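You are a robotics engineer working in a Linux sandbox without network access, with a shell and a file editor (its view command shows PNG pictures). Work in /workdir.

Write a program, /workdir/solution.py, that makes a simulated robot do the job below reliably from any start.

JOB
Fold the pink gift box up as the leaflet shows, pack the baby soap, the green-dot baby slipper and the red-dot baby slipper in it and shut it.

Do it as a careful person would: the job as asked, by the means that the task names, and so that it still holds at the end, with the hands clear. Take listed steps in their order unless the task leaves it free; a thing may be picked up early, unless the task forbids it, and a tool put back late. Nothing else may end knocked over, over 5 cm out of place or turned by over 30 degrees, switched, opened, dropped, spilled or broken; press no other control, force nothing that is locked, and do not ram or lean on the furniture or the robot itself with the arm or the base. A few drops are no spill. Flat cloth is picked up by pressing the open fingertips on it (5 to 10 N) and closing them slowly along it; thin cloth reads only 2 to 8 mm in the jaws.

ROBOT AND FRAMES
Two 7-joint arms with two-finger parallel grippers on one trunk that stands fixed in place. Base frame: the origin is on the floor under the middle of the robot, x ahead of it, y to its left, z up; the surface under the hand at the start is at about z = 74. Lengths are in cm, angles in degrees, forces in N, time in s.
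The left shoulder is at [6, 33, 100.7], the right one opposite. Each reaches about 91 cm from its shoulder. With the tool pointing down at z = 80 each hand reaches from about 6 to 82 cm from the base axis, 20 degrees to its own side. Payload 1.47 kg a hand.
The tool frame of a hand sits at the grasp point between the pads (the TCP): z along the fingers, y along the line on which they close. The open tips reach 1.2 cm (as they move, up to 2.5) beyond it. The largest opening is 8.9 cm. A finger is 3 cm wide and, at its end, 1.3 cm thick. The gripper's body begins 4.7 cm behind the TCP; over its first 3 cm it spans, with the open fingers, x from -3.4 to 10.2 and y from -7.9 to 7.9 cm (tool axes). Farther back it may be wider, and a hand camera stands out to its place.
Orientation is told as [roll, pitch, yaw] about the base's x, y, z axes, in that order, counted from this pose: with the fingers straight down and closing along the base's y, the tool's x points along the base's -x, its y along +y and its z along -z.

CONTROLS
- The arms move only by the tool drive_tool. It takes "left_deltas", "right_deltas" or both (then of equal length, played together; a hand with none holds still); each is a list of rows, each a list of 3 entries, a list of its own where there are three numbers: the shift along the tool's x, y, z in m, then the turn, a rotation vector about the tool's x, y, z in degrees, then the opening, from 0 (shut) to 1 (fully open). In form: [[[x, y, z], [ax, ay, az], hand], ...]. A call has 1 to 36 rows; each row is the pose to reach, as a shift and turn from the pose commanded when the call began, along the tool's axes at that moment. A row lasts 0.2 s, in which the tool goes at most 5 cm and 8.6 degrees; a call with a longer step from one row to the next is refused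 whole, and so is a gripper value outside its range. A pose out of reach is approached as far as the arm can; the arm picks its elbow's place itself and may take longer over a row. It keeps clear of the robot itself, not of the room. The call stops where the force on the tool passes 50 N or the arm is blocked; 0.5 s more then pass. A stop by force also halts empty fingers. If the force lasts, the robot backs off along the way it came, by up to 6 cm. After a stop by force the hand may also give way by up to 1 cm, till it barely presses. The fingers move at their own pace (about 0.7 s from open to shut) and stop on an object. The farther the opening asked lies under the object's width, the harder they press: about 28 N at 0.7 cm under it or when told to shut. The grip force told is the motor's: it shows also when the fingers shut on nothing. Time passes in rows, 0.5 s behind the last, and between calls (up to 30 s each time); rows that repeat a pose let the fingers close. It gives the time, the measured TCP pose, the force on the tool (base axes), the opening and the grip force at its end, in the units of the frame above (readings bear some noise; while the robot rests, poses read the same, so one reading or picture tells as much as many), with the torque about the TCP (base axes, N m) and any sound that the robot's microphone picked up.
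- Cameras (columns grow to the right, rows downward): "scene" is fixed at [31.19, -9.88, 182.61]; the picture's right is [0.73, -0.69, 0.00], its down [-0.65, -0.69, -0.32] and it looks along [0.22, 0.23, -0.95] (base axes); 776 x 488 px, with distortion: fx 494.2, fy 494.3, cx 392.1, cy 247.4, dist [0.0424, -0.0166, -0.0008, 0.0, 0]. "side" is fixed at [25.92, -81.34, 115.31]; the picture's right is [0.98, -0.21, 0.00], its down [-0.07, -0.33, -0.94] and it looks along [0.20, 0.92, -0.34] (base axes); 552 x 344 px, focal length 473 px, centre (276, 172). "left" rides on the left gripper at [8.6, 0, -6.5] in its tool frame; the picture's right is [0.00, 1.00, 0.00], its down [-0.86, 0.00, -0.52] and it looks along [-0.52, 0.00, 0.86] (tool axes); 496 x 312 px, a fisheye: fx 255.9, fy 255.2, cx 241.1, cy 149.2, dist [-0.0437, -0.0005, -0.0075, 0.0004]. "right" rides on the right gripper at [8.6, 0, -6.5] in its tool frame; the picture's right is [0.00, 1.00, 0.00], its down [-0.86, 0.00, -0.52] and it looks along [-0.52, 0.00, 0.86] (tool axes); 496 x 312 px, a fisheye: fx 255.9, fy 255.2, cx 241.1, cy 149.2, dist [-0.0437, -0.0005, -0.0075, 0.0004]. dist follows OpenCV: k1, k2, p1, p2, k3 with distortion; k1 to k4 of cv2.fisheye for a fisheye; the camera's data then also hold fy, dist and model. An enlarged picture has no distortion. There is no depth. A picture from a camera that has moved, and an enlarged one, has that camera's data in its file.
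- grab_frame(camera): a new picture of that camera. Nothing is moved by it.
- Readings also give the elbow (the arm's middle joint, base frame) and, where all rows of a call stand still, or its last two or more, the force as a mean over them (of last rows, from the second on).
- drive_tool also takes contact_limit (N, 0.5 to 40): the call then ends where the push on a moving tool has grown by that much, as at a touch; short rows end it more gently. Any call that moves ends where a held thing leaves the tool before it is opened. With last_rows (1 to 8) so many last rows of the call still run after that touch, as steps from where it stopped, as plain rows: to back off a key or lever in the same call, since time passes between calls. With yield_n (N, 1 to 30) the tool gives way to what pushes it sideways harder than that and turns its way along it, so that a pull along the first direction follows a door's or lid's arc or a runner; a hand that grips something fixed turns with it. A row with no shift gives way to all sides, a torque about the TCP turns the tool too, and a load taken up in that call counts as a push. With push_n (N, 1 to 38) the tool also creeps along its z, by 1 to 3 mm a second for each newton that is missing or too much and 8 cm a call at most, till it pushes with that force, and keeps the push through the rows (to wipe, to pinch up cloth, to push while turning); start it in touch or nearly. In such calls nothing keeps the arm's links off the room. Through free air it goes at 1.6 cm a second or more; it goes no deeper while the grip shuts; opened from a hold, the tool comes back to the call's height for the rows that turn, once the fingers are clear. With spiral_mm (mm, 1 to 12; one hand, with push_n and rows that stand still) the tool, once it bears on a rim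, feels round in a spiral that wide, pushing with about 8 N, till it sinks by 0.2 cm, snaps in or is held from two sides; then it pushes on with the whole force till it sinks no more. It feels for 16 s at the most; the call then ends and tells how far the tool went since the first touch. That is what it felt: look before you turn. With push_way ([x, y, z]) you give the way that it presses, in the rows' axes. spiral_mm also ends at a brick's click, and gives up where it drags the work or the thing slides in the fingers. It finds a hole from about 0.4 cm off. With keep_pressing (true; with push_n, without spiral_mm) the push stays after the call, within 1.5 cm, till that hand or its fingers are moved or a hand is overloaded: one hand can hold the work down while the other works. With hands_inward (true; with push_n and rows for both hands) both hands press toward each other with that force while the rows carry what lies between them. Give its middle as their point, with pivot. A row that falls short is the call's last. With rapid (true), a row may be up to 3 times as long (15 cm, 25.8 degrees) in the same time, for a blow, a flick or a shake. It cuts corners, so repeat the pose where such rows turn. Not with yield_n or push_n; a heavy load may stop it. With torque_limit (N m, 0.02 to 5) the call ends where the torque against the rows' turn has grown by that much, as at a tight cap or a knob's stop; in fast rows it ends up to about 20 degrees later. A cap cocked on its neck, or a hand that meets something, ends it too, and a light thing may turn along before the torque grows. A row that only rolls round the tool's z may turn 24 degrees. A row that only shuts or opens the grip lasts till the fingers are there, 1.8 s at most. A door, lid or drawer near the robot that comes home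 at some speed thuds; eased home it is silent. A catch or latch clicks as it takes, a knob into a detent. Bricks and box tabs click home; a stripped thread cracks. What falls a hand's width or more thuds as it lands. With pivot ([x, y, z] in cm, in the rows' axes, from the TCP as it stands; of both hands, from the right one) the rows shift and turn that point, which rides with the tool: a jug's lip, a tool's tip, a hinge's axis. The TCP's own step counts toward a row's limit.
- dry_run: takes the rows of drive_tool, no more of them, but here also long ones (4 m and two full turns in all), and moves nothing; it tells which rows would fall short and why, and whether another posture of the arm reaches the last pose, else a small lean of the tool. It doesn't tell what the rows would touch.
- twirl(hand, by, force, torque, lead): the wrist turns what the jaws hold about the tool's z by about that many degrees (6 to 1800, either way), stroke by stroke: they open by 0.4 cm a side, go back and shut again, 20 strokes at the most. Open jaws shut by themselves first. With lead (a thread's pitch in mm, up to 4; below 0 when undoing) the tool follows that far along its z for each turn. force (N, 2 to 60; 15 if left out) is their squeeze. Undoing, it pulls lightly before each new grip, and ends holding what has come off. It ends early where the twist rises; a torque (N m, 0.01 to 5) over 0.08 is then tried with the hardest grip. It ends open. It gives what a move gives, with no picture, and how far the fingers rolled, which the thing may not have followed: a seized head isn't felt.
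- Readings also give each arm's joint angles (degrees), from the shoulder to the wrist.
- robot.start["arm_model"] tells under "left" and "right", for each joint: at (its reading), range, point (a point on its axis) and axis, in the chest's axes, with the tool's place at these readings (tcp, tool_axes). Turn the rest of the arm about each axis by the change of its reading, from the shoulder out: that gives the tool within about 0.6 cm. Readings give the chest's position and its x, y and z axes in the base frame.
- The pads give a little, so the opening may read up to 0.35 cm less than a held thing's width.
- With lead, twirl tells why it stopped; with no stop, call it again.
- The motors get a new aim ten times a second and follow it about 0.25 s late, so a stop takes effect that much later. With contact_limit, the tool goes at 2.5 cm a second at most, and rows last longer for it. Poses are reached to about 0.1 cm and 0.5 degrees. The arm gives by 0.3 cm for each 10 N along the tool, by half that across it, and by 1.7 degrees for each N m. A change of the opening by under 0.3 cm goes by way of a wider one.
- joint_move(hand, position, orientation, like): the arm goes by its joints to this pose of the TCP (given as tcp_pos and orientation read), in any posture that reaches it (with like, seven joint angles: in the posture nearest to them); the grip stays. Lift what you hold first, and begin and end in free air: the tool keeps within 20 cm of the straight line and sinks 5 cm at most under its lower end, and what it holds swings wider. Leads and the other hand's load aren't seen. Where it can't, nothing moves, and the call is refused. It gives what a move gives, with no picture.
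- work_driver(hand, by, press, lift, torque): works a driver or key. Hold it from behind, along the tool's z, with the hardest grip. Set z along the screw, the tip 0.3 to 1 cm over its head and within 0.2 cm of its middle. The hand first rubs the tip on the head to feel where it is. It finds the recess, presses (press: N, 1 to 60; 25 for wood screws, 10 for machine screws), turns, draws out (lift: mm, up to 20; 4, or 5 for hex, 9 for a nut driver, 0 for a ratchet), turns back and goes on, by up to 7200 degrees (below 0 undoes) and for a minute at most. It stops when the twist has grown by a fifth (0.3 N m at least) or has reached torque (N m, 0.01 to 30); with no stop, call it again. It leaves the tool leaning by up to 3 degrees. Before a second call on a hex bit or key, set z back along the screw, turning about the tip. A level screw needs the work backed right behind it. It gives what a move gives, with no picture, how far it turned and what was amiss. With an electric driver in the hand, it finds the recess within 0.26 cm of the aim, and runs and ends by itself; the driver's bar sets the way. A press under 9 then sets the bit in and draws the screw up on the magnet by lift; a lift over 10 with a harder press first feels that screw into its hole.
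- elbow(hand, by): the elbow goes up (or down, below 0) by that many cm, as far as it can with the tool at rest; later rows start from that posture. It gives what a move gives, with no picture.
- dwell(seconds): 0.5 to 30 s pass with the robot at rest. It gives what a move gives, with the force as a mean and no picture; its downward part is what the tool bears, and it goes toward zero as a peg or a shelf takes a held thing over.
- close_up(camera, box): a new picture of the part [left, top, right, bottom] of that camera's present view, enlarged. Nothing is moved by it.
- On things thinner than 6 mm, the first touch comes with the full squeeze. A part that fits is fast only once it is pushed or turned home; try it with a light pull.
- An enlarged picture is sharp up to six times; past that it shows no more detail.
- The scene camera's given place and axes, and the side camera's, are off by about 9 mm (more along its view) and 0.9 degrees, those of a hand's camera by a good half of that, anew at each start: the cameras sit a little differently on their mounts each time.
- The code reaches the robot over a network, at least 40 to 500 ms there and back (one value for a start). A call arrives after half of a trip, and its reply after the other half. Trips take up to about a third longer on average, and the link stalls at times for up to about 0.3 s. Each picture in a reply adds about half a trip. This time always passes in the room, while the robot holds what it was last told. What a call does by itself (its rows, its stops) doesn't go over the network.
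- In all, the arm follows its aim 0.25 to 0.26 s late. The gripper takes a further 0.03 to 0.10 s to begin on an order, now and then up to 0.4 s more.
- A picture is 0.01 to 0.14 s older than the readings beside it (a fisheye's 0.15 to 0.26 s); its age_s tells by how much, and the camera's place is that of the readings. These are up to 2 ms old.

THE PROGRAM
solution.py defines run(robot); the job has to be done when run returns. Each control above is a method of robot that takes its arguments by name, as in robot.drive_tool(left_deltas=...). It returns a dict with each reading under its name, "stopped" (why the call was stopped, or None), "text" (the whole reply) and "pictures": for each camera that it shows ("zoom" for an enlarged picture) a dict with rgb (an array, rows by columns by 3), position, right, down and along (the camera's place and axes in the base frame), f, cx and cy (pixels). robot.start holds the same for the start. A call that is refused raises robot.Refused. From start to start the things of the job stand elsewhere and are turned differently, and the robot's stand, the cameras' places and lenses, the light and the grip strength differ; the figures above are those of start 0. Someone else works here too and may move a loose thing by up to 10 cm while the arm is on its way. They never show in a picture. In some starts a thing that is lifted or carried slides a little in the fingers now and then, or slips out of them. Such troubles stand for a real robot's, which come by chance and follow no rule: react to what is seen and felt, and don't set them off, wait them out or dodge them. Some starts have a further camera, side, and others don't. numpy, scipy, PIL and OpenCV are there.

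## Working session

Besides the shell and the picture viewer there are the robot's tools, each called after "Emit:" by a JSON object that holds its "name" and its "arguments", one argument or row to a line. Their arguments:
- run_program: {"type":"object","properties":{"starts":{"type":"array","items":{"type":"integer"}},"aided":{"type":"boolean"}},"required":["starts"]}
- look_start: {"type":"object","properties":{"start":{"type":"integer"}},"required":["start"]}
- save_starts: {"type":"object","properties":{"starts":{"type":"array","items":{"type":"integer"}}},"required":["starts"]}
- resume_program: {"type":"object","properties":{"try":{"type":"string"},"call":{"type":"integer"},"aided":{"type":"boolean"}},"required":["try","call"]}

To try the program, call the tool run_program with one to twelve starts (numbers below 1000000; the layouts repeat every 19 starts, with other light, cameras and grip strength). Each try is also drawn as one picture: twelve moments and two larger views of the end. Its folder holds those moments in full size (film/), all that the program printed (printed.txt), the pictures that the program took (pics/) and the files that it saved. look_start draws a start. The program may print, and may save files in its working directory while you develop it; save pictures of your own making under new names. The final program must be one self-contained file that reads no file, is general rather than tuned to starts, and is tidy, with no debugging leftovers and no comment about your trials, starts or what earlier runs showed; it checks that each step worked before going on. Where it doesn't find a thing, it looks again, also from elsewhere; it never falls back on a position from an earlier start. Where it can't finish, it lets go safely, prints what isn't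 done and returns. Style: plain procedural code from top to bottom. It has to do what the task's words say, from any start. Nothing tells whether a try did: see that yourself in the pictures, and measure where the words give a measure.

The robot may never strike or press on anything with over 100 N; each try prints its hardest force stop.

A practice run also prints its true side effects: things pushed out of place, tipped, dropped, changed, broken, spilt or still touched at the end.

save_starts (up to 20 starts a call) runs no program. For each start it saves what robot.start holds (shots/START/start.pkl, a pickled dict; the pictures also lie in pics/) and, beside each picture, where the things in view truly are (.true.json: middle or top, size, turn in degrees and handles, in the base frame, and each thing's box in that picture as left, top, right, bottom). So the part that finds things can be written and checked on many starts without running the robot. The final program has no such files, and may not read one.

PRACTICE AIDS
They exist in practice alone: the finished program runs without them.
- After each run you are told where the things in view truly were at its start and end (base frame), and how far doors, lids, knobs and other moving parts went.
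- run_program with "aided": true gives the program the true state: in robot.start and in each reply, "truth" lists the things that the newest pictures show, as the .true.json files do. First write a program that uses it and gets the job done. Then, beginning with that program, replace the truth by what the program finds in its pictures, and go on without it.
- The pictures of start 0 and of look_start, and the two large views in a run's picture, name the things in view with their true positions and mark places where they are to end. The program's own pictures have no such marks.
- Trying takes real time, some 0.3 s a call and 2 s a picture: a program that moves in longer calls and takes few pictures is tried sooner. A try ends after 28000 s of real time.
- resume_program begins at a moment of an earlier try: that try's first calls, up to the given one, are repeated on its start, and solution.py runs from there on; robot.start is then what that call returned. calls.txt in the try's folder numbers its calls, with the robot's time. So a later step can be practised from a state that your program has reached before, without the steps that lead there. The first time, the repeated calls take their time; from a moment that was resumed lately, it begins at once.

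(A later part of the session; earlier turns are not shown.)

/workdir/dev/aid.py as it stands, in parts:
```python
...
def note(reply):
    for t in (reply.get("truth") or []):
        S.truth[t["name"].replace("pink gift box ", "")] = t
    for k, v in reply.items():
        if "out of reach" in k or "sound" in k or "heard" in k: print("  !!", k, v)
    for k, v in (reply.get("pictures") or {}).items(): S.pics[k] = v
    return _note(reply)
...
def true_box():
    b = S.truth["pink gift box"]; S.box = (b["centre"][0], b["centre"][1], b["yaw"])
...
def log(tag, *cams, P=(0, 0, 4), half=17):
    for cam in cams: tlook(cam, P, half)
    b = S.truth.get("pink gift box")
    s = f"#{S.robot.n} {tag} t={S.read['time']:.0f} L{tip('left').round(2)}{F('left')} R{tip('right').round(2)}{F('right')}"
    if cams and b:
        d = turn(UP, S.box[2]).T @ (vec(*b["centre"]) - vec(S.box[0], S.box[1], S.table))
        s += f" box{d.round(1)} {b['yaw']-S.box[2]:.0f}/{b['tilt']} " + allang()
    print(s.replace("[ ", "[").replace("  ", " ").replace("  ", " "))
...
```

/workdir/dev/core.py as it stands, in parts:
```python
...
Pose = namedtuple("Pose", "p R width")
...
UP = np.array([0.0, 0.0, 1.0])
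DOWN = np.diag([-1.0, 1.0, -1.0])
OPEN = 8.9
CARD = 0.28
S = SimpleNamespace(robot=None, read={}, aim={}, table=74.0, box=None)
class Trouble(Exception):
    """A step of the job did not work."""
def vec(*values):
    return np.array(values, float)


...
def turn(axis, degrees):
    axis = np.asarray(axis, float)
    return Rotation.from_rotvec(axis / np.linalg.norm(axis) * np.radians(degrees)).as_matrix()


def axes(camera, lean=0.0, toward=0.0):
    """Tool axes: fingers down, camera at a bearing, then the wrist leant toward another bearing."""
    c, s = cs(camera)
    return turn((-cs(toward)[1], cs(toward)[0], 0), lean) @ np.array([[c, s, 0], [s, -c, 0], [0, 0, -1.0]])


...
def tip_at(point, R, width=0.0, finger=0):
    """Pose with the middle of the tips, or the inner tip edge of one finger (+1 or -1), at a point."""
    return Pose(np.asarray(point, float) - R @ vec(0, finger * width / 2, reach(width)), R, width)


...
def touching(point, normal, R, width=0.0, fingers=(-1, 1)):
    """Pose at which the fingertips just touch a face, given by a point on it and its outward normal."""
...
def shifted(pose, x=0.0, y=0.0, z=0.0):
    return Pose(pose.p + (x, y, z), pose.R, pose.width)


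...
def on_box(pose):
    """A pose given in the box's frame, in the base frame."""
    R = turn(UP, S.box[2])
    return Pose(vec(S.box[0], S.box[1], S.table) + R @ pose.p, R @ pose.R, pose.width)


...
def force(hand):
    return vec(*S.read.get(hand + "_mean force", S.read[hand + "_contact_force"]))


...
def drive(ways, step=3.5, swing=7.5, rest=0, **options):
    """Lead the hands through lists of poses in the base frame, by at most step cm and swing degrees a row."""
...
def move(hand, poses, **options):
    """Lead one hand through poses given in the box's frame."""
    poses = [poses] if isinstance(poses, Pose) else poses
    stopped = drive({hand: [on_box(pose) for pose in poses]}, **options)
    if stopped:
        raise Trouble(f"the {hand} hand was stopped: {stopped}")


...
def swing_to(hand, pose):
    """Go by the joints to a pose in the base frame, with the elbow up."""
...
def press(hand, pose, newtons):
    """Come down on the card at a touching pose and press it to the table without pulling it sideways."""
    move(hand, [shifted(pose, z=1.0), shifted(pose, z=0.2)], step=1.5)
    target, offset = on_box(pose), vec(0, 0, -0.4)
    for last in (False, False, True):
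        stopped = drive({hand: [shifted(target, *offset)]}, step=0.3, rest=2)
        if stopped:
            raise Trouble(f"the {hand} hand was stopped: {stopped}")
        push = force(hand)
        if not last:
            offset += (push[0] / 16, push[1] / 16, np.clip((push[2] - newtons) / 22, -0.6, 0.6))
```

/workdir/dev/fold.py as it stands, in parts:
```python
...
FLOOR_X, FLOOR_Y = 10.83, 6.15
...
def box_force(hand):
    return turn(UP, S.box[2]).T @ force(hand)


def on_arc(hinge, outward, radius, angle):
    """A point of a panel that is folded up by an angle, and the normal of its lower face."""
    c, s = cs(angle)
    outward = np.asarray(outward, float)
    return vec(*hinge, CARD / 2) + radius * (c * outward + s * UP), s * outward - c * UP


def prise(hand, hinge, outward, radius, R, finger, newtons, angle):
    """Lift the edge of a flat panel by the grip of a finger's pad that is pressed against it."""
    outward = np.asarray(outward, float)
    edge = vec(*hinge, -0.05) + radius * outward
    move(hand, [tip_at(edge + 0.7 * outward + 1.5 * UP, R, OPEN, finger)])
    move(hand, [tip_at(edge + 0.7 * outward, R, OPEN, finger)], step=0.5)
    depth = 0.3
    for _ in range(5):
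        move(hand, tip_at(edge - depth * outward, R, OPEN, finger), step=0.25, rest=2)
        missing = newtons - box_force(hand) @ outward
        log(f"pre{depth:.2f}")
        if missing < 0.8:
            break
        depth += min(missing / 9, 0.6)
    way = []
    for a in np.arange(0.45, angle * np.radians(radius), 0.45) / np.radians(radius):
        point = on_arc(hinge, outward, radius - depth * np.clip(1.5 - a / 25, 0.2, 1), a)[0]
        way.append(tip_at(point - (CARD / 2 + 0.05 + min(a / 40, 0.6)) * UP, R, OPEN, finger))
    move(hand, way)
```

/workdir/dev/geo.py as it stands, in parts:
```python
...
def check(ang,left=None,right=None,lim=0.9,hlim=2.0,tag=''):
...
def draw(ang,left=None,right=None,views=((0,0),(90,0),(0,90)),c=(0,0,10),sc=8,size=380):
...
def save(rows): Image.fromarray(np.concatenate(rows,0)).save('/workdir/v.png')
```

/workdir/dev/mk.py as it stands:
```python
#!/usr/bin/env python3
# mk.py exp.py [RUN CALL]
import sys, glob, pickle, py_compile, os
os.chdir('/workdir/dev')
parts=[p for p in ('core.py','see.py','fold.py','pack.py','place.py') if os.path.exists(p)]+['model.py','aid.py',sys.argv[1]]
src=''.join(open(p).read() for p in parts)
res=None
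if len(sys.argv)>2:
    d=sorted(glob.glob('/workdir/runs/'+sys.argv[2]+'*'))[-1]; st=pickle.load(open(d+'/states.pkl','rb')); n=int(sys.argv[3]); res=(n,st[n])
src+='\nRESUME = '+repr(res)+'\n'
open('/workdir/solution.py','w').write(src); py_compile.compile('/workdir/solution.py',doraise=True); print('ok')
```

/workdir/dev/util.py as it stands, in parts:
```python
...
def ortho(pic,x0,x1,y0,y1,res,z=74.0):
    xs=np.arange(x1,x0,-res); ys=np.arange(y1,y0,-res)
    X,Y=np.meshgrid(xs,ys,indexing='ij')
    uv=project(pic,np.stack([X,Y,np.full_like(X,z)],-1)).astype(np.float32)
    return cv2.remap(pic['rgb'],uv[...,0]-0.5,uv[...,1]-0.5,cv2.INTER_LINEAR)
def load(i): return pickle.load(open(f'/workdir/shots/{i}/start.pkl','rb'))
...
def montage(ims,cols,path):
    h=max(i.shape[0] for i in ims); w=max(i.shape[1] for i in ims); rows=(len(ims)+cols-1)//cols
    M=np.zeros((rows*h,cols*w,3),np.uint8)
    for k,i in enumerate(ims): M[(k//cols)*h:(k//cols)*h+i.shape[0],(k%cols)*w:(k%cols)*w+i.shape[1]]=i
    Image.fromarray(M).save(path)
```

```bash
cd /workdir; cat > dev/g1.py <<'E'
from geo import *
exec(open('fold.py').read())
hold=touching((-3,10,CARD),UP,axes(90,18,90),OPEN)
rows=[]
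for a in (20,45):
    p=tip_at(on_arc((7,6.15),(0,-1,0),18.0,a)[0]-0.8*UP,axes(0,2.5,-90),OPEN,1)
    check({'tilt':a,'back':a},hold,p,tag=f'A{a}')
under=touching((7.5,-9.5,0.25),UP,axes(0,40,-90))
check({'tilt':14,'back':14},hold,under,tag='under')
hold2=touching((-3,3.2,CARD),UP,axes(90,18,90),OPEN)
for a,lean in ((40,40),(70,40),(100,35),(130,25),(150,20),(168,15)):
    pt,n=on_arc((7.5,-6.15),(0,-1,0),4.5,a)
    p=touching(pt+n*0.14,n,axes(0,lean,-90))
    check({'front':a,'back':16},hold2,p,tag=f'F{a}')
    wl=hold2.p-22*hold2.R[:,2]; wr=p.p-22*p.R[:,2]; print('   wrists',np.linalg.norm(wl-wr).round(1))
    if a in(40,168): rows.append(draw({'front':a,'back':16},hold2,p))
save(rows)
E
cd dev; python3 g1.py
```

```text
A20 L.pad+/back 0.0; L.pad-/back 0.0; R.pad+/front 0.0
A45 L.pad+/back 0.0; L.pad-/back 0.0; R.pad+/front 0.0
under L.pad+/back 0.0; L.pad-/back 0.0; R.link+/front 0.5; R.pad-/front 0.0; R.link-/front 0.0
F40 L.pad+/floor 0.0; L.pad-/floor 0.0; R.pad-/front 0.0
   wrists 36.7
F70 L.pad+/floor 0.0; L.pad-/floor 0.0; R.pad-/front 0.0
   wrists 35.0
F100 L.pad+/floor 0.0; L.pad-/floor 0.0; R.pad-/front 0.0
   wrists 31.1
F130 L.pad+/floor 0.0; L.pad-/floor 0.0; R.pad+/front 0.3; R.pad-/front 0.0
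   wrists 25.7
F150 L.pad+/floor 0.0; L.pad-/floor 0.0; R.pad+/front 0.1; R.pad-/front 0.0
   wrists 22.8
F168 L.pad+/floor 0.0; L.pad-/floor 0.0; R.pad+/front 0.0; R.pad-/front 0.0; HANDS knuckle+/knuckle- 1.6
   wrists 20.3
```

View /workdir/v.png

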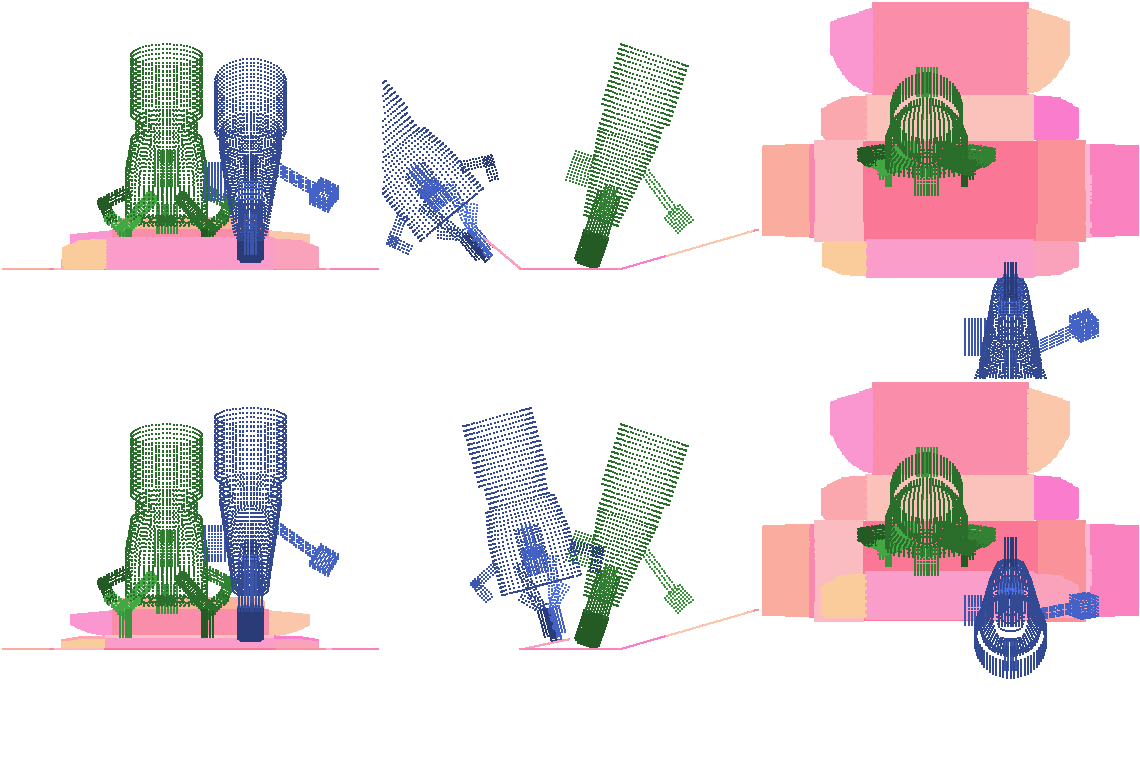

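```bash
cd /workdir; python3 - <<'E'
s=open('dev/fold.py').read()
i=s.index('def prise(')
s=s[:i]+'''def prise(hand, hinge, outward, radius, R, finger, newtons, angle):
    """Lift the edge of a flat panel by the grip of a finger's pad that is pressed against it."""
    outward = np.asarray(outward, float)
    edge = vec(*hinge, -0.05) + radius * outward
    move(hand, [tip_at(edge + 0.7 * outward + 1.5 * UP, R, OPEN, finger)])
    move(hand, [tip_at(edge + 0.7 * outward, R, OPEN, finger)], step=0.5)
    depth = 0.4
    for _ in range(5):
        move(hand, tip_at(edge - depth * outward, R, OPEN, finger), step=0.25, rest=2)
        push = box_force(hand)
        missing = newtons - push @ outward + 0.3 * push[2]
        log(f"pre{depth:.2f}")
        if missing < 0.8:
            break
        depth += min(missing / 9, 0.6)
    way, rise = [], 0.0
    while rise < radius * np.radians(angle):
        rise += min(0.06 + rise / 8, 0.7)
        a = np.degrees(rise / radius)
        point = on_arc(hinge, outward, radius - depth * np.clip(2 - a / 20, 0.3, 1), a)[0]
        way.append(tip_at(point - (CARD / 2 + 0.05 + np.clip(a / 20 - 1, 0, 0.8)) * UP, R, OPEN, finger))
    move(hand, way)
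'''
open('dev/fold.py','w').write(s)
E
cat > dev/e2.py <<'E'


def main():
    true_box()
    hold = touching((-3, 10, CARD), UP, axes(90, 18, 90), OPEN)
    R = axes(0, 2.5, -90)
    swing_to("left", Pose(vec(45, 22, 100), on_box(hold).R, OPEN))
    swing_to("right", Pose(vec(40, -22, 100), turn(UP, S.box[2]) @ R, OPEN))
    move("left", shifted(hold, z=6))
    press("left", hold, 18)
    move("right", tip_at((7, -13, 8), R, OPEN, 1))
    prise("right", (7, FLOOR_Y), (0, -1, 0), 18.39, R, 1, 6, 50)
    log("up", "side")
    way = [tip_at(on_arc((7, FLOOR_Y), (0, -1, 0), 18.39 + (50 - a) / 15, a)[0] - 1.5 * UP, R, OPEN, 1) for a in range(45, 14, -5)]
    move("right", way + [shifted(way[-1], y=-1.5), shifted(way[-1], y=-2, z=6)])
    log("down", "side")
    under = touching((7, -9.3, 0.25), UP, axes(0, 42, -90))
    move("right", [shifted(under, y=-8, z=7), shifted(under, y=-6)])
    move("right", under, step=1)
    log("under", "side")
    move("left", shifted(hold, z=0.3), step=0.4)
    log("free", "side")
    hold = touching((-4.5, 3.2, CARD), UP, axes(90, 18, 90), OPEN)
    move("left", [shifted(hold, y=6, z=4.5), shifted(hold, z=4)])
    move("left", shifted(hold, z=1), step=0.6)
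    press("left", hold, 18)
    log("pressed", "side")
    for a, lean in ((45, 42), (60, 42), (75, 40), (90, 38), (105, 33), (120, 28), (135, 24), (150, 20), (160, 17), (168, 15)):
        point, normal = on_arc((7, -FLOOR_Y), (0, -1, 0), min(4.8, 3.4 + (a - 45) / 20), a)
        move("right", touching(point + normal * CARD / 2, normal, axes(0, lean, -90)), step=0.8, rest=2)
        log(f"F{a}", "side")
    way = []
    for a, lean in ((150, 20), (130, 25), (110, 30), (90, 35), (70, 38)):
        point, normal = on_arc((7, -FLOOR_Y), (0, -1, 0), 4.8, a)
        way.append(touching(point + normal * CARD / 2, normal, axes(0, lean, -90)))
    move("right", way + [shifted(way[-1], y=-2, z=5)], step=1.2)
    log("rest", "side")
E
dev/mk.py e2.py
```

```text
ok
```

Emit:
{"name": "run_program", "arguments": {
  "starts": [10],
  "aided": true
}}

```text
start 10: the program ran to its end; ended at 50 s after 20 calls; force stops 0; side effects: gift back is still touched; picture: runs/031_start10/film.png
truly, at the start (base frame, cm): pink gift box middle [45.3, 6.1, 74.1], turned -95.0 degrees; baby soap middle [54.7, 40.9, 75.2], turned -145.0 degrees; pink gift box inside top [45.7, 6.1, 74.3], turned -95.0 degrees; green-dot baby slipper middle [39.3, 36.2, 75.6], turned -107.0 degrees; red-dot baby slipper middle [48.8, -22.9, 75.6], turned -85.0 degrees; pink gift box left inner wall middle [47.1, 26.7, 74.1], turned to 0.0 degrees (shut 90.0, open 0.0); pink gift box right outer wall middle [44.1, -7.7, 74.1], turned to 0.0 degrees (shut 90.0, open 0.0); pink gift box right wall top middle [43.7, -11.1, 74.1], turned to 0.0 degrees (shut 90.0, open 0.0); pink gift box left wall top middle [46.8, 23.3, 74.1], turned to 0.0 degrees (shut 90.0, open 0.0);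 pink gift box right inner wall middle [43.5, -14.4, 74.1], turned to 0.0 degrees (shut 90.0, open 0.0); pink gift box right back ear middle [53.1, -7.9, 74.1], turned to 0.0 degrees (shut 90.0, open 0.0); pink gift box left front ear middle [37.4, 20.1, 74.1], turned to -0.0 degrees (shut 90.0, open 0.0); pink gift box left outer wall middle [46.5, 20.0, 74.1], turned to 0.0 degrees (shut 90.0, open 0.0); pink gift box right front ear middle [35.1, -6.2, 74.1], turned to -0.0 degrees (shut 90.0, open 0.0); pink gift box back wall middle [54.5, 5.3, 74.1], turned to -0.0 degrees (shut 90.0, open 0.0); pink gift box right lid wing middle [62.5, -7.4, 74.1], turned to 0.0 degrees (shut 90.0, open 0.0)
truly, at the end (base frame, cm): pink gift box middle [45.7, 5.9, 75.6], turned -94.0 degrees; baby soap middle [54.7, 40.9, 75.2], turned -145.0 degrees; pink gift box inside top [46.1, 5.9, 75.6], turned -94.0 degrees; green-dot baby slipper middle [39.3, 36.2, 75.6], turned -107.0 degrees; red-dot baby slipper middle [48.8, -22.9, 75.6], turned -85.0 degrees; pink gift box back wall middle [54.7, 5.2, 74.2], turned to 13.0 degrees (shut 90.0, open 0.0); pink gift box lid middle [63.7, 4.6, 74.2], turned to 0.5 degrees (shut 90.0, open 0.0); pink gift box left back ear middle [55.6, 18.4, 74.2], turned to 0.1 degrees (shut 90.0, open 0.0); pink gift box front wall middle [36.8, 6.6, 77.7], turned to 0.9 degrees (shut 90.0, open 0.0); pink gift box right front ear middle [35.9, -6.6, 77.7], turned to -0.0 degrees (shut 90.0, open 0.0); pink gift box left lid wing middle [64.7, 16.5, 74.2], turned to 0.1 degrees (shut 90.0, open 0.0); pink gift box left outer wall middle [46.7, 19.8, 75.6], turned to 0.5 degrees (shut 90.0, open 0.0); pink gift box right back ear middle [53.6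, -7.9, 74.2], turned to 0.0 degrees (shut 90.0, open 0.0); pink gift box left wall top middle [47.0, 23.2, 75.6], turned to -0.0 degrees (shut 90.0, open 0.0); pink gift box right lid wing middle [62.9, -7.4, 74.2], turned to 0.1 degrees (shut 90.0, open 0.0); pink gift box tuck flap middle [72.4, 3.9, 74.2], turned to -0.0 degrees (shut 90.0, open 0.0)
truly, parts that move: pink gift box left inner wall turns from 90 (shut) to 0 (open) degrees: 0 at the start, 0 to 0 on the way, 0 at the end; pink gift box right outer wall turns from 90 (shut) to 0 (open) degrees: 0 at the start, 0 to 0.3 on the way, 0.3 at the end; pink gift box right wall top turns from 90 (shut) to 0 (open) degrees: 0 at the start, 0 to 0 on the way, -0 at the end; pink gift box left wall top turns from 90 (shut) to 0 (open) degrees: 0 at the start, 0 to 0 on the way, -0 at the end; pink gift box right inner wall turns from 90 (shut) to 0 (open) degrees: 0 at the start, 0 to 0 on the way, -0 at the end; pink gift box right back ear turns from 90 (shut) to 0 (open) degrees: 0 at the start, 0 to 0 on the way, 0 at the end; pink gift box left front ear turns from 90 (shut) to 0 (open) degrees: -0 at the start, -0 to -0 on the way, -0 at the end; pink gift box left outer wall turns from 90 (shut) to 0 (open) degrees: 0 at the start, 0 to 0.5 on the way, 0.5 at the end
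#11 pre0.40 t=29 L[-3.05 8.87 0.69][0.7 3.1 11.7] R[6.97 -7.65 0.19][-1. -4.7 1.7]
#12 pre0.60 t=31 L[-3.06 8.88 0.67][0.6 3.1 12. ] R[7.04 -7.61 0.19][0.2 -6.5 3. ]
#15 up t=40 L[-3.13 8.96 0.67][0.3 5.2 11.2] R[7.06 -1.12 13.86][ 4.5 -10.6 10.4] box[0.1 2.1 4.6] 1/45 back=45 front=9
#17 down t=45 L[-3.09 8.88 0.69][-0. 2.7 12.8] R[ 7.31 -11.41 10.1 ][0.9 -0.2 1. ] box[0.2 0.4 1.6] 1/13 back=13 front=1
  !! right hand out of reach, approached as far as the arm can row 9 (row 9: the arm would meet the robot's body; short by 0.6 cm and 0.0 degrees)
TROUBLE the right hand was stopped: row 9 (row 9: the arm would meet the robot's body; short by 0.6 cm and 0.0 degrees)
#20 trouble t=48 L[-3.09 8.86 0.69][1.1 2.5 12.6] R[ 6.86 -14.94 1.25][0.3 -0.1 -0.1] box[0.2 0.4 1.6] 1/13 back=13 front=1
```

```bash
cd /workdir; cat > dev/e3.py <<'E'


def dry(hand, pose):
    p, R, _ = S.aim[hand]
    r = S.robot.dry_run(**{hand + "_deltas": [[(R.T @ (pose.p - p) / 100).tolist(), Rotation.from_matrix(R.T @ pose.R).as_rotvec(degrees=True).tolist(), 0]]})
    return r["text"]
def main():
    S.box=(0,0,-90)
    swing_to("left", Pose(vec(45, 35, 100), DOWN, OPEN))
    swing_to("right", Pose(vec(40, -10, 90), turn(UP, -90) @ axes(0,20,-90), OPEN))
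    first=True
    for y in (10,0,-10,-20):
        for lean in (0,20,42):
            lo,hi=5,40
            for i in range(5):
                x=(lo+hi)/2
                t=dry('right',on_box(tip_at((-y,x,0.5),axes(0,lean,-90))))
                if first: print(t[:400]); first=False
                if 'short' in t and 'no row' not in t.lower(): lo=x; why=t
                else: hi=x
            print(y,lean,hi,why[:160].replace('\n',' '))
E
dev/mk.py e3.py
python3 - <<'E'
import sys; sys.path.insert(0,'/workdir/dev')
from util import *
ims=[]
for i in (1,12,17,13,14,7,18,11):
    s=load(i); o=ortho(s['pictures']['scene'],5,95,-65,65,0.33).astype(float); o=(255*(o/np.percentile(o,99)).clip(0,1)**0.7).astype(np.uint8).copy()
    for x in (20,45,70): cv2.line(o,(0,int((95-x)/.33)),(400,int((95-x)/.33)),(255,255,0),1)
    for y in (-30,0,30): cv2.line(o,(int((65-y)/.33),0),(int((65-y)/.33),300),(255,255,0),1)
    cv2.putText(o,str(i),(3,20),0,0.7,(255,0,0),2); ims.append(o)
montage(ims,4,'/workdir/v.png')
E
```

```text
ok
```

Emit:
{"name": "run_program", "arguments": {
  "starts": [10],
  "aided": true
}}

```text
start 10: the program crashed; ended at 11 s after 7 calls; force stops 0; side effects: none; picture: runs/032_start10/film.png
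truly, at the start (base frame, cm): pink gift box middle [45.3, 6.1, 74.1], turned -95.0 degrees; baby soap middle [54.7, 40.9, 75.2], turned -145.0 degrees; pink gift box inside top [45.7, 6.1, 74.3], turned -95.0 degrees; green-dot baby slipper middle [39.3, 36.2, 75.6], turned -107.0 degrees; red-dot baby slipper middle [48.8, -22.9, 75.6], turned -85.0 degrees; pink gift box left inner wall middle [47.1, 26.7, 74.1], turned to 0.0 degrees (shut 90.0, open 0.0); pink gift box right outer wall middle [44.1, -7.7, 74.1], turned to 0.0 degrees (shut 90.0, open 0.0); pink gift box right wall top middle [43.7, -11.1, 74.1], turned to 0.0 degrees (shut 90.0, open 0.0); pink gift box left wall top middle [46.8, 23.3, 74.1], turned to 0.0 degrees (shut 90.0, open 0.0); pink gift box right inner wall middle [43.5, -14.4, 74.1], turned to 0.0 degrees (shut 90.0, open 0.0); pink gift box right back ear middle [53.1, -7.9, 74.1], turned to 0.0 degrees (shut 90.0, open 0.0); pink gift box left front ear middle [37.4, 20.1, 74.1], turned to -0.0 degrees (shut 90.0, open 0.0); pink gift box left outer wall middle [46.5, 20.0, 74.1], turned to 0.0 degrees (shut 90.0, open 0.0); pink gift box right front ear middle [35.1, -6.2, 74.1], turned to -0.0 degrees (shut 90.0, open 0.0); pink gift box back wall middle [54.5, 5.3, 74.1], turned to -0.0 degrees (shut 90.0, open 0.0); pink gift box right lid wing middle [62.5, -7.4, 74.1], turned to 0.0 degrees (shut 90.0, open 0.0)
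truly, at the end (base frame, cm): pink gift box middle [45.3, 6.1, 74.1], turned -95.0 degrees; baby soap middle [54.7, 40.9, 75.2], turned -145.0 degrees; pink gift box inside top [45.7, 6.1, 74.3], turned -95.0 degrees; green-dot baby slipper middle [39.3, 36.2, 75.6], turned -107.0 degrees; red-dot baby slipper middle [48.8, -22.9, 75.6], turned -85.0 degrees; pink gift box right wall top middle [43.7, -11.1, 74.1], turned to 0.0 degrees (shut 90.0, open 0.0); pink gift box right outer wall middle [44.1, -7.7, 74.1], turned to 0.0 degrees (shut 90.0, open 0.0); pink gift box right inner wall middle [43.5, -14.4, 74.1], turned to 0.0 degrees (shut 90.0, open 0.0); pink gift box right front ear middle [35.1, -6.2, 74.1], turned to -0.0 degrees (shut 90.0, open 0.0); pink gift box right back ear middle [53.1, -7.9, 74.1], turned to 0.0 degrees (shut 90.0, open 0.0); pink gift box front wall middle [36.2, 6.9, 74.1], turned to 0.0 degrees (shut 90.0, open 0.0); pink gift box back wall middle [54.5, 5.3, 74.1], turned to -0.0 degrees (shut 90.0, open 0.0); pink gift box left inner wall middle [47.1, 26.7, 74.1], turned to 0.0 degrees (shut 90.0, open 0.0); pink gift box right lid wing middle [62.5, -7.4, 74.1], turned to 0.0 degrees (shut 90.0, open 0.0); pink gift box left wall top middle [46.8, 23.3, 74.1], turned to 0.0 degrees (shut 90.0, open 0.0); small left-foot black cat slipper middle [43.8, -36.1, 77.0], turned 94.0 degrees
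truly, parts that move: pink gift box left inner wall turns from 90 (shut) to 0 (open) degrees: 0 at the start, 0 to 0 on the way, 0 at the end; pink gift box right outer wall turns from 90 (shut) to 0 (open) degrees: 0 at the start, 0 to 0 on the way, 0 at the end; pink gift box right wall top turns from 90 (shut) to 0 (open) degrees: 0 at the start, 0 to 0 on the way, 0 at the end; pink gift box left wall top turns from 90 (shut) to 0 (open) degrees: 0 at the start, 0 to 0 on the way, 0 at the end; pink gift box right inner wall turns from 90 (shut) to 0 (open) degrees: 0 at the start, 0 to 0 on the way, 0 at the end; pink gift box right back ear turns from 90 (shut) to 0 (open) degrees: 0 at the start, 0 to 0 on the way, 0 at the end; pink gift box left front ear turns from 90 (shut) to 0 (open) degrees: -0 at the start, -0 to -0 on the way, -0 at the end; pink gift box left outer wall turns from 90 (shut) to 0 (open) degrees: 0 at the start, 0 to 0 on the way, 0 at the end
every row is in reach
Traceback (most recent call last):
  File "solution.py", line 307, in run
    main()
    ~~~~^^
  File "solution.py", line 333, in main
    print(y,lean,hi,why[:160].replace('\n',' '))
                    ^^^
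UnboundLocalError: cannot access local variable 'why' where it is not associated with a value
```

View /workdir/v.png

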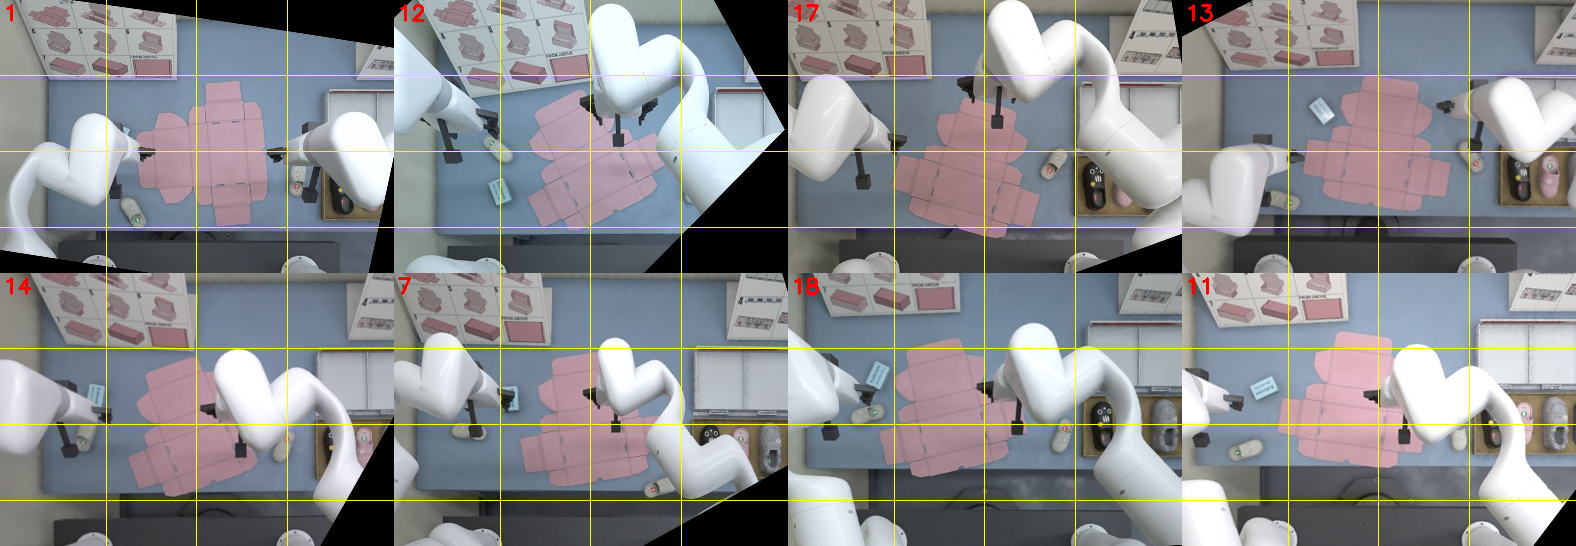

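```bash
cd /workdir; python3 - <<'E'
s=open('dev/e3.py').read()
s=s.replace("lo,hi=5,40","lo,hi=5,40; why=''").replace("if 'short' in t and 'no row' not in t.lower()","if 'every row is in reach' not in t").replace("if first: print(t[:400]); first=False","")
open('dev/e3.py','w').write(s)
E
dev/mk.py e3.py
```

```text
ok
```

Emit:
{"name": "run_program", "arguments": {
  "starts": [10],
  "aided": true
}}

```text
start 10: the program ran to its end; ended at 34 s after 62 calls; force stops 0; side effects: none; picture: runs/033_start10/film.png
truly, at the start (base frame, cm): pink gift box middle [45.3, 6.1, 74.1], turned -95.0 degrees; baby soap middle [54.7, 40.9, 75.2], turned -145.0 degrees; pink gift box inside top [45.7, 6.1, 74.3], turned -95.0 degrees; green-dot baby slipper middle [39.3, 36.2, 75.6], turned -107.0 degrees; red-dot baby slipper middle [48.8, -22.9, 75.6], turned -85.0 degrees; pink gift box left inner wall middle [47.1, 26.7, 74.1], turned to 0.0 degrees (shut 90.0, open 0.0); pink gift box right outer wall middle [44.1, -7.7, 74.1], turned to 0.0 degrees (shut 90.0, open 0.0); pink gift box right wall top middle [43.7, -11.1, 74.1], turned to 0.0 degrees (shut 90.0, open 0.0); pink gift box left wall top middle [46.8, 23.3, 74.1], turned to 0.0 degrees (shut 90.0, open 0.0); pink gift box right inner wall middle [43.5, -14.4, 74.1], turned to 0.0 degrees (shut 90.0, open 0.0); pink gift box right back ear middle [53.1, -7.9, 74.1], turned to 0.0 degrees (shut 90.0, open 0.0); pink gift box left front ear middle [37.4, 20.1, 74.1], turned to -0.0 degrees (shut 90.0, open 0.0); pink gift box left outer wall middle [46.5, 20.0, 74.1], turned to 0.0 degrees (shut 90.0, open 0.0); pink gift box right front ear middle [35.1, -6.2, 74.1], turned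 to -0.0 degrees (shut 90.0, open 0.0); pink gift box back wall middle [54.5, 5.3, 74.1], turned to -0.0 degrees (shut 90.0, open 0.0); pink gift box right lid wing middle [62.5, -7.4, 74.1], turned to 0.0 degrees (shut 90.0, open 0.0)
truly, at the end (base frame, cm): pink gift box middle [45.3, 6.1, 74.1], turned -95.0 degrees; baby soap middle [54.7, 40.9, 75.2], turned -145.0 degrees; pink gift box inside top [45.7, 6.1, 74.3], turned -95.0 degrees; green-dot baby slipper middle [39.3, 36.2, 75.6], turned -107.0 degrees; red-dot baby slipper middle [48.8, -22.9, 75.6], turned -85.0 degrees; pink gift box right wall top middle [43.7, -11.1, 74.1], turned to 0.0 degrees (shut 90.0, open 0.0); pink gift box right outer wall middle [44.1, -7.7, 74.1], turned to 0.0 degrees (shut 90.0, open 0.0); pink gift box right inner wall middle [43.5, -14.4, 74.1], turned to 0.0 degrees (shut 90.0, open 0.0); pink gift box right front ear middle [35.1, -6.2, 74.1], turned to -0.0 degrees (shut 90.0, open 0.0); pink gift box right back ear middle [53.1, -7.9, 74.1], turned to 0.0 degrees (shut 90.0, open 0.0); pink gift box front wall middle [36.2, 6.9, 74.1], turned to 0.0 degrees (shut 90.0, open 0.0); pink gift box back wall middle [54.5, 5.3, 74.1], turned to -0.0 degrees (shut 90.0, open 0.0); pink gift box left inner wall middle [47.1, 26.7, 74.1], turned to 0.0 degrees (shut 90.0, open 0.0); pink gift box right lid wing middle [62.5, -7.4, 74.1], turned to 0.0 degrees (shut 90.0, open 0.0); pink gift box left wall top middle [46.8, 23.3, 74.1], turned to 0.0 degrees (shut 90.0, open 0.0); small left-foot black cat slipper middle [43.8, -36.1, 77.0], turned 94.0 degrees
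truly, parts that move: pink gift box left inner wall turns from 90 (shut) to 0 (open) degrees: 0 at the start, 0 to 0 on the way, 0 at the end; pink gift box right outer wall turns from 90 (shut) to 0 (open) degrees: 0 at the start, 0 to 0 on the way, 0 at the end; pink gift box right wall top turns from 90 (shut) to 0 (open) degrees: 0 at the start, 0 to 0 on the way, 0 at the end; pink gift box left wall top turns from 90 (shut) to 0 (open) degrees: 0 at the start, 0 to 0 on the way, 0 at the end; pink gift box right inner wall turns from 90 (shut) to 0 (open) degrees: 0 at the start, 0 to 0 on the way, 0 at the end; pink gift box right back ear turns from 90 (shut) to 0 (open) degrees: 0 at the start, 0 to 0 on the way, 0 at the end; pink gift box left front ear turns from 90 (shut) to 0 (open) degrees: -0 at the start, -0 to -0 on the way, -0 at the end; pink gift box left outer wall turns from 90 (shut) to 0 (open) degrees: 0 at the start, 0 to 0 on the way, 0 at the end
10 0 6.09375 
10 20 22.5 right hand would fall short: row 1 (row 1: the arm would meet the robot's body; short by 1.1 cm and 0.0 degrees; no clear posture reaches the last pose from her
10 42 33.4375 right hand would fall short: row 1 (row 1: the arm would meet the robot's body; short by 1.2 cm and 1.0 degrees; another posture of the arm reaches the last pos
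0 0 6.09375 
0 20 22.5 right hand would fall short: row 1 (row 1: the arm would meet the robot's body; short by 0.9 cm and 0.0 degrees; no clear posture reaches the last pose from her
0 42 24.6875 right hand would fall short: row 1 (row 1: the arm would meet the robot's body; short by 0.6 cm and 1.0 degrees; no clear posture reaches the last pose from her
-10 0 6.09375 
-10 20 29.0625 right hand would fall short: row 1 (row 1: the arm would meet the robot's body; short by 0.7 cm and 0.0 degrees; another posture of the arm reaches the last pos
-10 42 36.71875 right hand would fall short: row 1 (row 1: the arm would meet the robot's body; short by 2.7 cm and 4.0 degrees; another posture of the arm reaches the last pos
-20 0 21.40625 right hand would fall short: row 1 (row 1: the arm would meet the robot's body; short by 2.1 cm and 2.0 degrees; another posture of the arm reaches the last pos
-20 20 35.625 right hand would fall short: row 1 (row 1: the arm would meet the robot's body; short by 0.6 cm and 0.0 degrees; another posture of the arm reaches the last pos
-20 42 40 right hand would fall short: row 1 (row 1: the arm would meet the robot's body; short by 6.7 cm and 9.0 degrees; another posture of the arm reaches the last pos
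```

```bash
cd /workdir; python3 - <<'E'
s=open('dev/core.py').read()
i=s.index('    for last in (False, False, True):')
s=s[:i]+'''    for _ in range(5):
        stopped = drive({hand: [shifted(target, *offset)]}, step=0.3, rest=2)
        if stopped:
            raise Trouble(f"the {hand} hand was stopped: {stopped}")
        push = force(hand)
        if abs(push[2] - newtons) < 2.5:
            return
        offset += (push[0] / 18, push[1] / 18, np.clip((push[2] - newtons) / 20, -0.6, 0.6))
'''
s=s.replace("target, offset = on_box(pose), vec(0, 0, -0.4)","target, offset = on_box(pose), vec(0, 0, -newtons / 30)")
open('dev/core.py','w').write(s)
s=open('dev/fold.py').read()
s=s.replace("np.clip(2 - a / 20, 0.3, 1)","np.clip(2 - a / 20, 0.4, 1)").replace("(CARD / 2 + 0.05 + np.clip(a / 20 - 1, 0, 0.8))","(CARD / 2 + 0.05)")
open('dev/fold.py','w').write(s)
E
cat > dev/e2.py <<'E'


def main():
    true_box()
    hold = touching((-3, 10, CARD), UP, axes(90, 18, 90), OPEN)
    R = axes(0, 2.5, -90)
    X = 6
    swing_to("left", Pose(vec(45, 22, 100), on_box(hold).R, OPEN))
    swing_to("right", Pose(vec(40, -22, 100), turn(UP, S.box[2]) @ R, OPEN))
    move("left", shifted(hold, z=6))
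    press("left", hold, 18)
    move("right", tip_at((X, -13, 8), R, OPEN, 1))
    prise("right", (X, FLOOR_Y), (0, -1, 0), 18.39, R, 1, 6, 35)
    log("up", "side")
    R = axes(0)
    way = [tip_at(on_arc((X, FLOOR_Y), (0, -1, 0), 18.39, a)[0] + vec(0, -0.2, -d), R, OPEN, 1) for a, d in ((40, 0.3), (45, 0.7), (50, 1.2), (55, 1.6), (60, 2.0), (65, 2.3))]
    move("right", way, step=0.9)
    log("high", "side", P=(0, 0, 12))
    def pinch(tilt, width=0.0):
        crease = on_arc((X, FLOOR_Y), (0, -1, 0), 2 * FLOOR_Y, tilt)[0]
        return tip_at(crease + 3.2 * UP, R, width)
    move("right", [pinch(76, OPEN)], step=0.9)
    move("right", [pinch(76, 5), pinch(76, 2.5), pinch(76)], rest=2)
    log("pinched", "side", P=(0, 0, 12)); print(S.read["right_width"], S.read["right_ft_torque"])
    for t in (65, 55, 45, 35):
        move("right", [pinch(t + 5), pinch(t)], step=0.8, rest=2)
        log(f"t{t}", "side", P=(0, 0, 8)); print(S.read["right_width"], S.read["right_ft_torque"])
    move("left", [shifted(hold, z=0.5), shifted(hold, y=-3, z=7), shifted(hold, x=-18, y=-5, z=18)], step=2)
    log("free", "side")
    move("right", [pinch(t) for t in range(30, -1, -5)], step=0.8, rest=2)
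    log("down", "side"); print(S.read["right_width"], S.read["right_ft_torque"])
    move("right", [pinch(0, 3), pinch(0, 6), pinch(0, OPEN)], rest=2)
    move("right", shifted(pinch(0, OPEN), y=-1, z=8))
    log("rest", "side")
E
dev/mk.py e2.py
```

```text
ok
```

Emit:
{"name": "run_program", "arguments": {
  "starts": [10],
  "aided": true
}}

```text
start 10: the program ran to its end; ended at 73 s after 34 calls; force stops 0; side effects: none; picture: runs/034_start10/film.png
truly, at the start (base frame, cm): pink gift box middle [45.3, 6.1, 74.1], turned -95.0 degrees; baby soap middle [54.7, 40.9, 75.2], turned -145.0 degrees; pink gift box inside top [45.7, 6.1, 74.3], turned -95.0 degrees; green-dot baby slipper middle [39.3, 36.2, 75.6], turned -107.0 degrees; red-dot baby slipper middle [48.8, -22.9, 75.6], turned -85.0 degrees; pink gift box left inner wall middle [47.1, 26.7, 74.1], turned to 0.0 degrees (shut 90.0, open 0.0); pink gift box right outer wall middle [44.1, -7.7, 74.1], turned to 0.0 degrees (shut 90.0, open 0.0); pink gift box right wall top middle [43.7, -11.1, 74.1], turned to 0.0 degrees (shut 90.0, open 0.0); pink gift box left wall top middle [46.8, 23.3, 74.1], turned to 0.0 degrees (shut 90.0, open 0.0); pink gift box right inner wall middle [43.5, -14.4, 74.1], turned to 0.0 degrees (shut 90.0, open 0.0); pink gift box right back ear middle [53.1, -7.9, 74.1], turned to 0.0 degrees (shut 90.0, open 0.0); pink gift box left front ear middle [37.4, 20.1, 74.1], turned to -0.0 degrees (shut 90.0, open 0.0); pink gift box left outer wall middle [46.5, 20.0, 74.1], turned to 0.0 degrees (shut 90.0, open 0.0); pink gift box right front ear middle [35.1, -6.2, 74.1], turned to -0.0 degrees (shut 90.0, open 0.0); pink gift box back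 wall middle [54.5, 5.3, 74.1], turned to -0.0 degrees (shut 90.0, open 0.0); pink gift box right lid wing middle [62.5, -7.4, 74.1], turned to 0.0 degrees (shut 90.0, open 0.0)
truly, at the end (base frame, cm): pink gift box middle [45.3, 6.0, 74.3], turned -95.0 degrees; baby soap middle [54.7, 40.9, 75.2], turned -145.0 degrees; pink gift box inside top [45.7, 6.0, 74.5], turned -95.0 degrees; green-dot baby slipper middle [39.3, 36.2, 75.6], turned -107.0 degrees; red-dot baby slipper middle [48.8, -22.9, 75.6], turned -85.0 degrees; pink gift box front wall middle [36.2, 6.7, 74.6], turned to 0.0 degrees (shut 90.0, open 0.0); pink gift box right front ear middle [35.2, -6.5, 74.6], turned to -0.1 degrees (shut 90.0, open 0.0); pink gift box right outer wall middle [44.2, -7.9, 74.3], turned to 0.0 degrees (shut 90.0, open 0.0); pink gift box right wall top middle [43.9, -11.2, 74.3], turned to -0.0 degrees (shut 90.0, open 0.0); pink gift box left inner wall middle [47.0, 26.5, 74.3], turned to -0.0 degrees (shut 90.0, open 0.0); pink gift box left wall top middle [46.7, 23.2, 74.3], turned to -0.0 degrees (shut 90.0, open 0.0); pink gift box right inner wall middle [43.7, -14.6, 74.3], turned to -0.0 degrees (shut 90.0, open 0.0); pink gift box left outer wall middle [46.5, 19.9, 74.3], turned to 0.1 degrees (shut 90.0, open 0.0); pink gift box back wall middle [54.5, 5.3, 74.2], turned to 1.7 degrees (shut 90.0, open 0.0); pink gift box right back ear middle [53.3, -7.9, 74.2], turned to 0.0 degrees (shut 90.0, open 0.0); pink gift box left back ear middle [55.5, 18.5, 74.2], turned to 0.1 degrees (shut 90.0, open 0.0)
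truly, parts that move: pink gift box left inner wall turns from 90 (shut) to 0 (open) degrees: 0 at the start, 0 to 0 on the way, -0 at the end; pink gift box right outer wall turns from 90 (shut) to 0 (open) degrees: 0 at the start, 0 to 0 on the way, 0 at the end; pink gift box right wall top turns from 90 (shut) to 0 (open) degrees: 0 at the start, 0 to 0 on the way, -0 at the end; pink gift box left wall top turns from 90 (shut) to 0 (open) degrees: 0 at the start, 0 to 0 on the way, -0 at the end; pink gift box right inner wall turns from 90 (shut) to 0 (open) degrees: 0 at the start, 0 to 0 on the way, -0 at the end; pink gift box right back ear turns from 90 (shut) to 0 (open) degrees: 0 at the start, 0 to 0 on the way, 0 at the end; pink gift box left front ear turns from 90 (shut) to 0 (open) degrees: -0 at the start, -0 to -0 on the way, -0 at the end; pink gift box left outer wall turns from 90 (shut) to 0 (open) degrees: 0 at the start, 0 to 0.1 on the way, 0.1 at the end
#11 pre0.40 t=29 L[-2.91 8.91 0.65][-1.5 -2.7 18.7] R[5.95 -7.61 0.21][-0.2 -3.1 2.9]
#12 pre0.82 t=30 L[-2.93 9.01 0.65][-0. 0. 17.] R[6.09 -7.42 0.17][0.8 -7.5 3.2]
#14 up t=38 L[-2.98 9.08 0.66][0.1 0.9 16.2] R[6.03 -4.04 10.68][-0.3 -0.4 0.8] box[0.2 0.3 0.3] 1/1 back=1
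#16 high t=42 L[-2.98 9.07 0.65][-0.5 0.7 16.3] R[6.02 2.64 14.47][-0.2 0.3 -0.4] box[0.2 0.3 0.3] 1/1 back=1
#19 pinched t=47 L[-2.98 9.07 0.65][-0.1 1.3 16.7] R[6.06 3.09 15.23][0. -0.1 -0.3] box[0.2 0.3 0.3] 1/1 back=1
0.0 [0.04, 0.01, -0.01]
#21 t65 t=49 L[-2.98 9.07 0.65][-0.4 0.7 16.8] R[6.07 0.9 14.49][-0.2 -0.2 -0.3] box[0.2 0.3 0.3] 1/1 back=1
0.0 [-0.03, 0.01, 0.03]
#23 t55 t=52 L[-2.98 9.07 0.65][-0.1 1. 16.6] R[6.07 -0.85 13.38][-0.2 -0.2 0.1] box[0.2 0.3 0.3] 0/1 back=1
0.0 [-0.04, 0.01, 0.03]
#25 t45 t=55 L[-2.98 9.07 0.65][-0.1 0.6 16.9] R[6.03 -2.6 12.03][0. 0.1 -0.1] box[0.2 0.3 0.3] 0/1 back=1
0.0 [0.0, 0.0, 0.03]
#27 t35 t=58 L[-2.98 9.07 0.65][-0.6 0.9 16.6] R[5.91 -3.9 10.37][0.1 -0.1 0. ] box[0.2 0.3 0.3] 0/1 back=1
0.0 [0.02, 0.0, -0.02]
#29 free t=62 L[-20.95 3.53 18.75][0. 0. -0.4] R[5.91 -3.88 10.37][0.3 0.4 1.1] box[0.1 0. 0.3] 0/2 back=2
#31 down t=67 L[-20.88 3.53 18.73][0.1 -0. 0.2] R[5.91 -6.08 3.3 ][0. 0.4 0.1] box[0.1 0. 0.3] 0/2 back=2
0.0 [0.02, -0.04, 0.04]
#34 rest t=72 L[-20.88 3.53 18.73][-0.3 -0.5 -0.3] R[6.09 -7.14 11.32][0.1 0.3 0.5] box[0.1 0. 0.3] 0/2 back=2
```

```bash
cd /workdir; python3 - <<'E'
s=open('dev/fold.py').read()
s=s.replace("radius - depth * np.clip(2 - a / 20, 0.4, 1)","radius - depth")
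s=s.replace("    move(hand, way)\n","    move(hand, way)\n    return way\n")
open('dev/fold.py','w').write(s)
E
cat > dev/e2.py <<'E'


def main():
    R = axes(0, 2.5, -90)
    X = 6
    hold = touching((-3, 10, CARD), UP, axes(90, 18, 90), OPEN)
    way = prise("right", (X, FLOOR_Y), (0, -1, 0), 18.39, R, 1, 6, 35)
    log("up", "side")
    move("right", [shifted(p, y=-0.5) for p in way[-3:-10:-3]] + [shifted(way[-9], y=-2.5)], step=2)
    log("off", "side")
    def edge(a, low, push):
        return tip_at(on_arc((X, FLOOR_Y), (0, -1, 0), 18.39, a)[0] + vec(0, push, -low), R, OPEN, 1)
    move("right", [edge(0, -0.3, -0.7), edge(0, -0.3, 0.3)], step=2)
    move("right", [edge(a, low, push) for a, low, push in ((6, 1.4, 0.8), (12, 1.4, 0.8), (18, 1.4, 0.7), (24, 1.4, 0.6), (30, 1.4, 0.5))], step=0.5, rest=2)
    log("A2", "side")
    R = axes(0)
    move("right", [edge(a, low, 0.3) for a, low in ((36, 1.5), (42, 1.7), (48, 1.9), (54, 2.1), (60, 2.3), (65, 2.5))], step=0.9, rest=2)
    log("high", "side", P=(0, 0, 12))
    def pinch(tilt, width=0.0):
        crease = on_arc((X, FLOOR_Y), (0, -1, 0), 2 * FLOOR_Y, tilt)[0]
        return tip_at(crease + 3.2 * UP, R, width)
    move("right", [pinch(76, OPEN)], step=0.9)
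    move("right", [pinch(76, 5), pinch(76, 2.5), pinch(76)], rest=2)
    log("pinched", "side", P=(0, 0, 12)); print(S.read["right_width"], S.read["right_ft_torque"])
    for t in (65, 55, 45, 35):
        move("right", [pinch(t + 5), pinch(t)], step=0.8, rest=2)
        log(f"t{t}", "side", P=(0, 0, 8)); print(S.read["right_width"], S.read["right_ft_torque"])
    move("left", [shifted(hold, z=0.5), shifted(hold, y=-3, z=7), shifted(hold, x=-18, y=-5, z=18)], step=2)
    log("free", "side")
    move("right", [pinch(t) for t in range(30, -1, -5)], step=0.8, rest=2)
    log("down", "side"); print(S.read["right_width"], S.read["right_ft_torque"])
    move("right", [pinch(0, 3), pinch(0, 6), pinch(0, OPEN)], rest=2)
    move("right", shifted(pinch(0, OPEN), y=-1, z=8))
    log("rest", "side")
E
dev/mk.py e2.py 034 8
```

```text
ok
```

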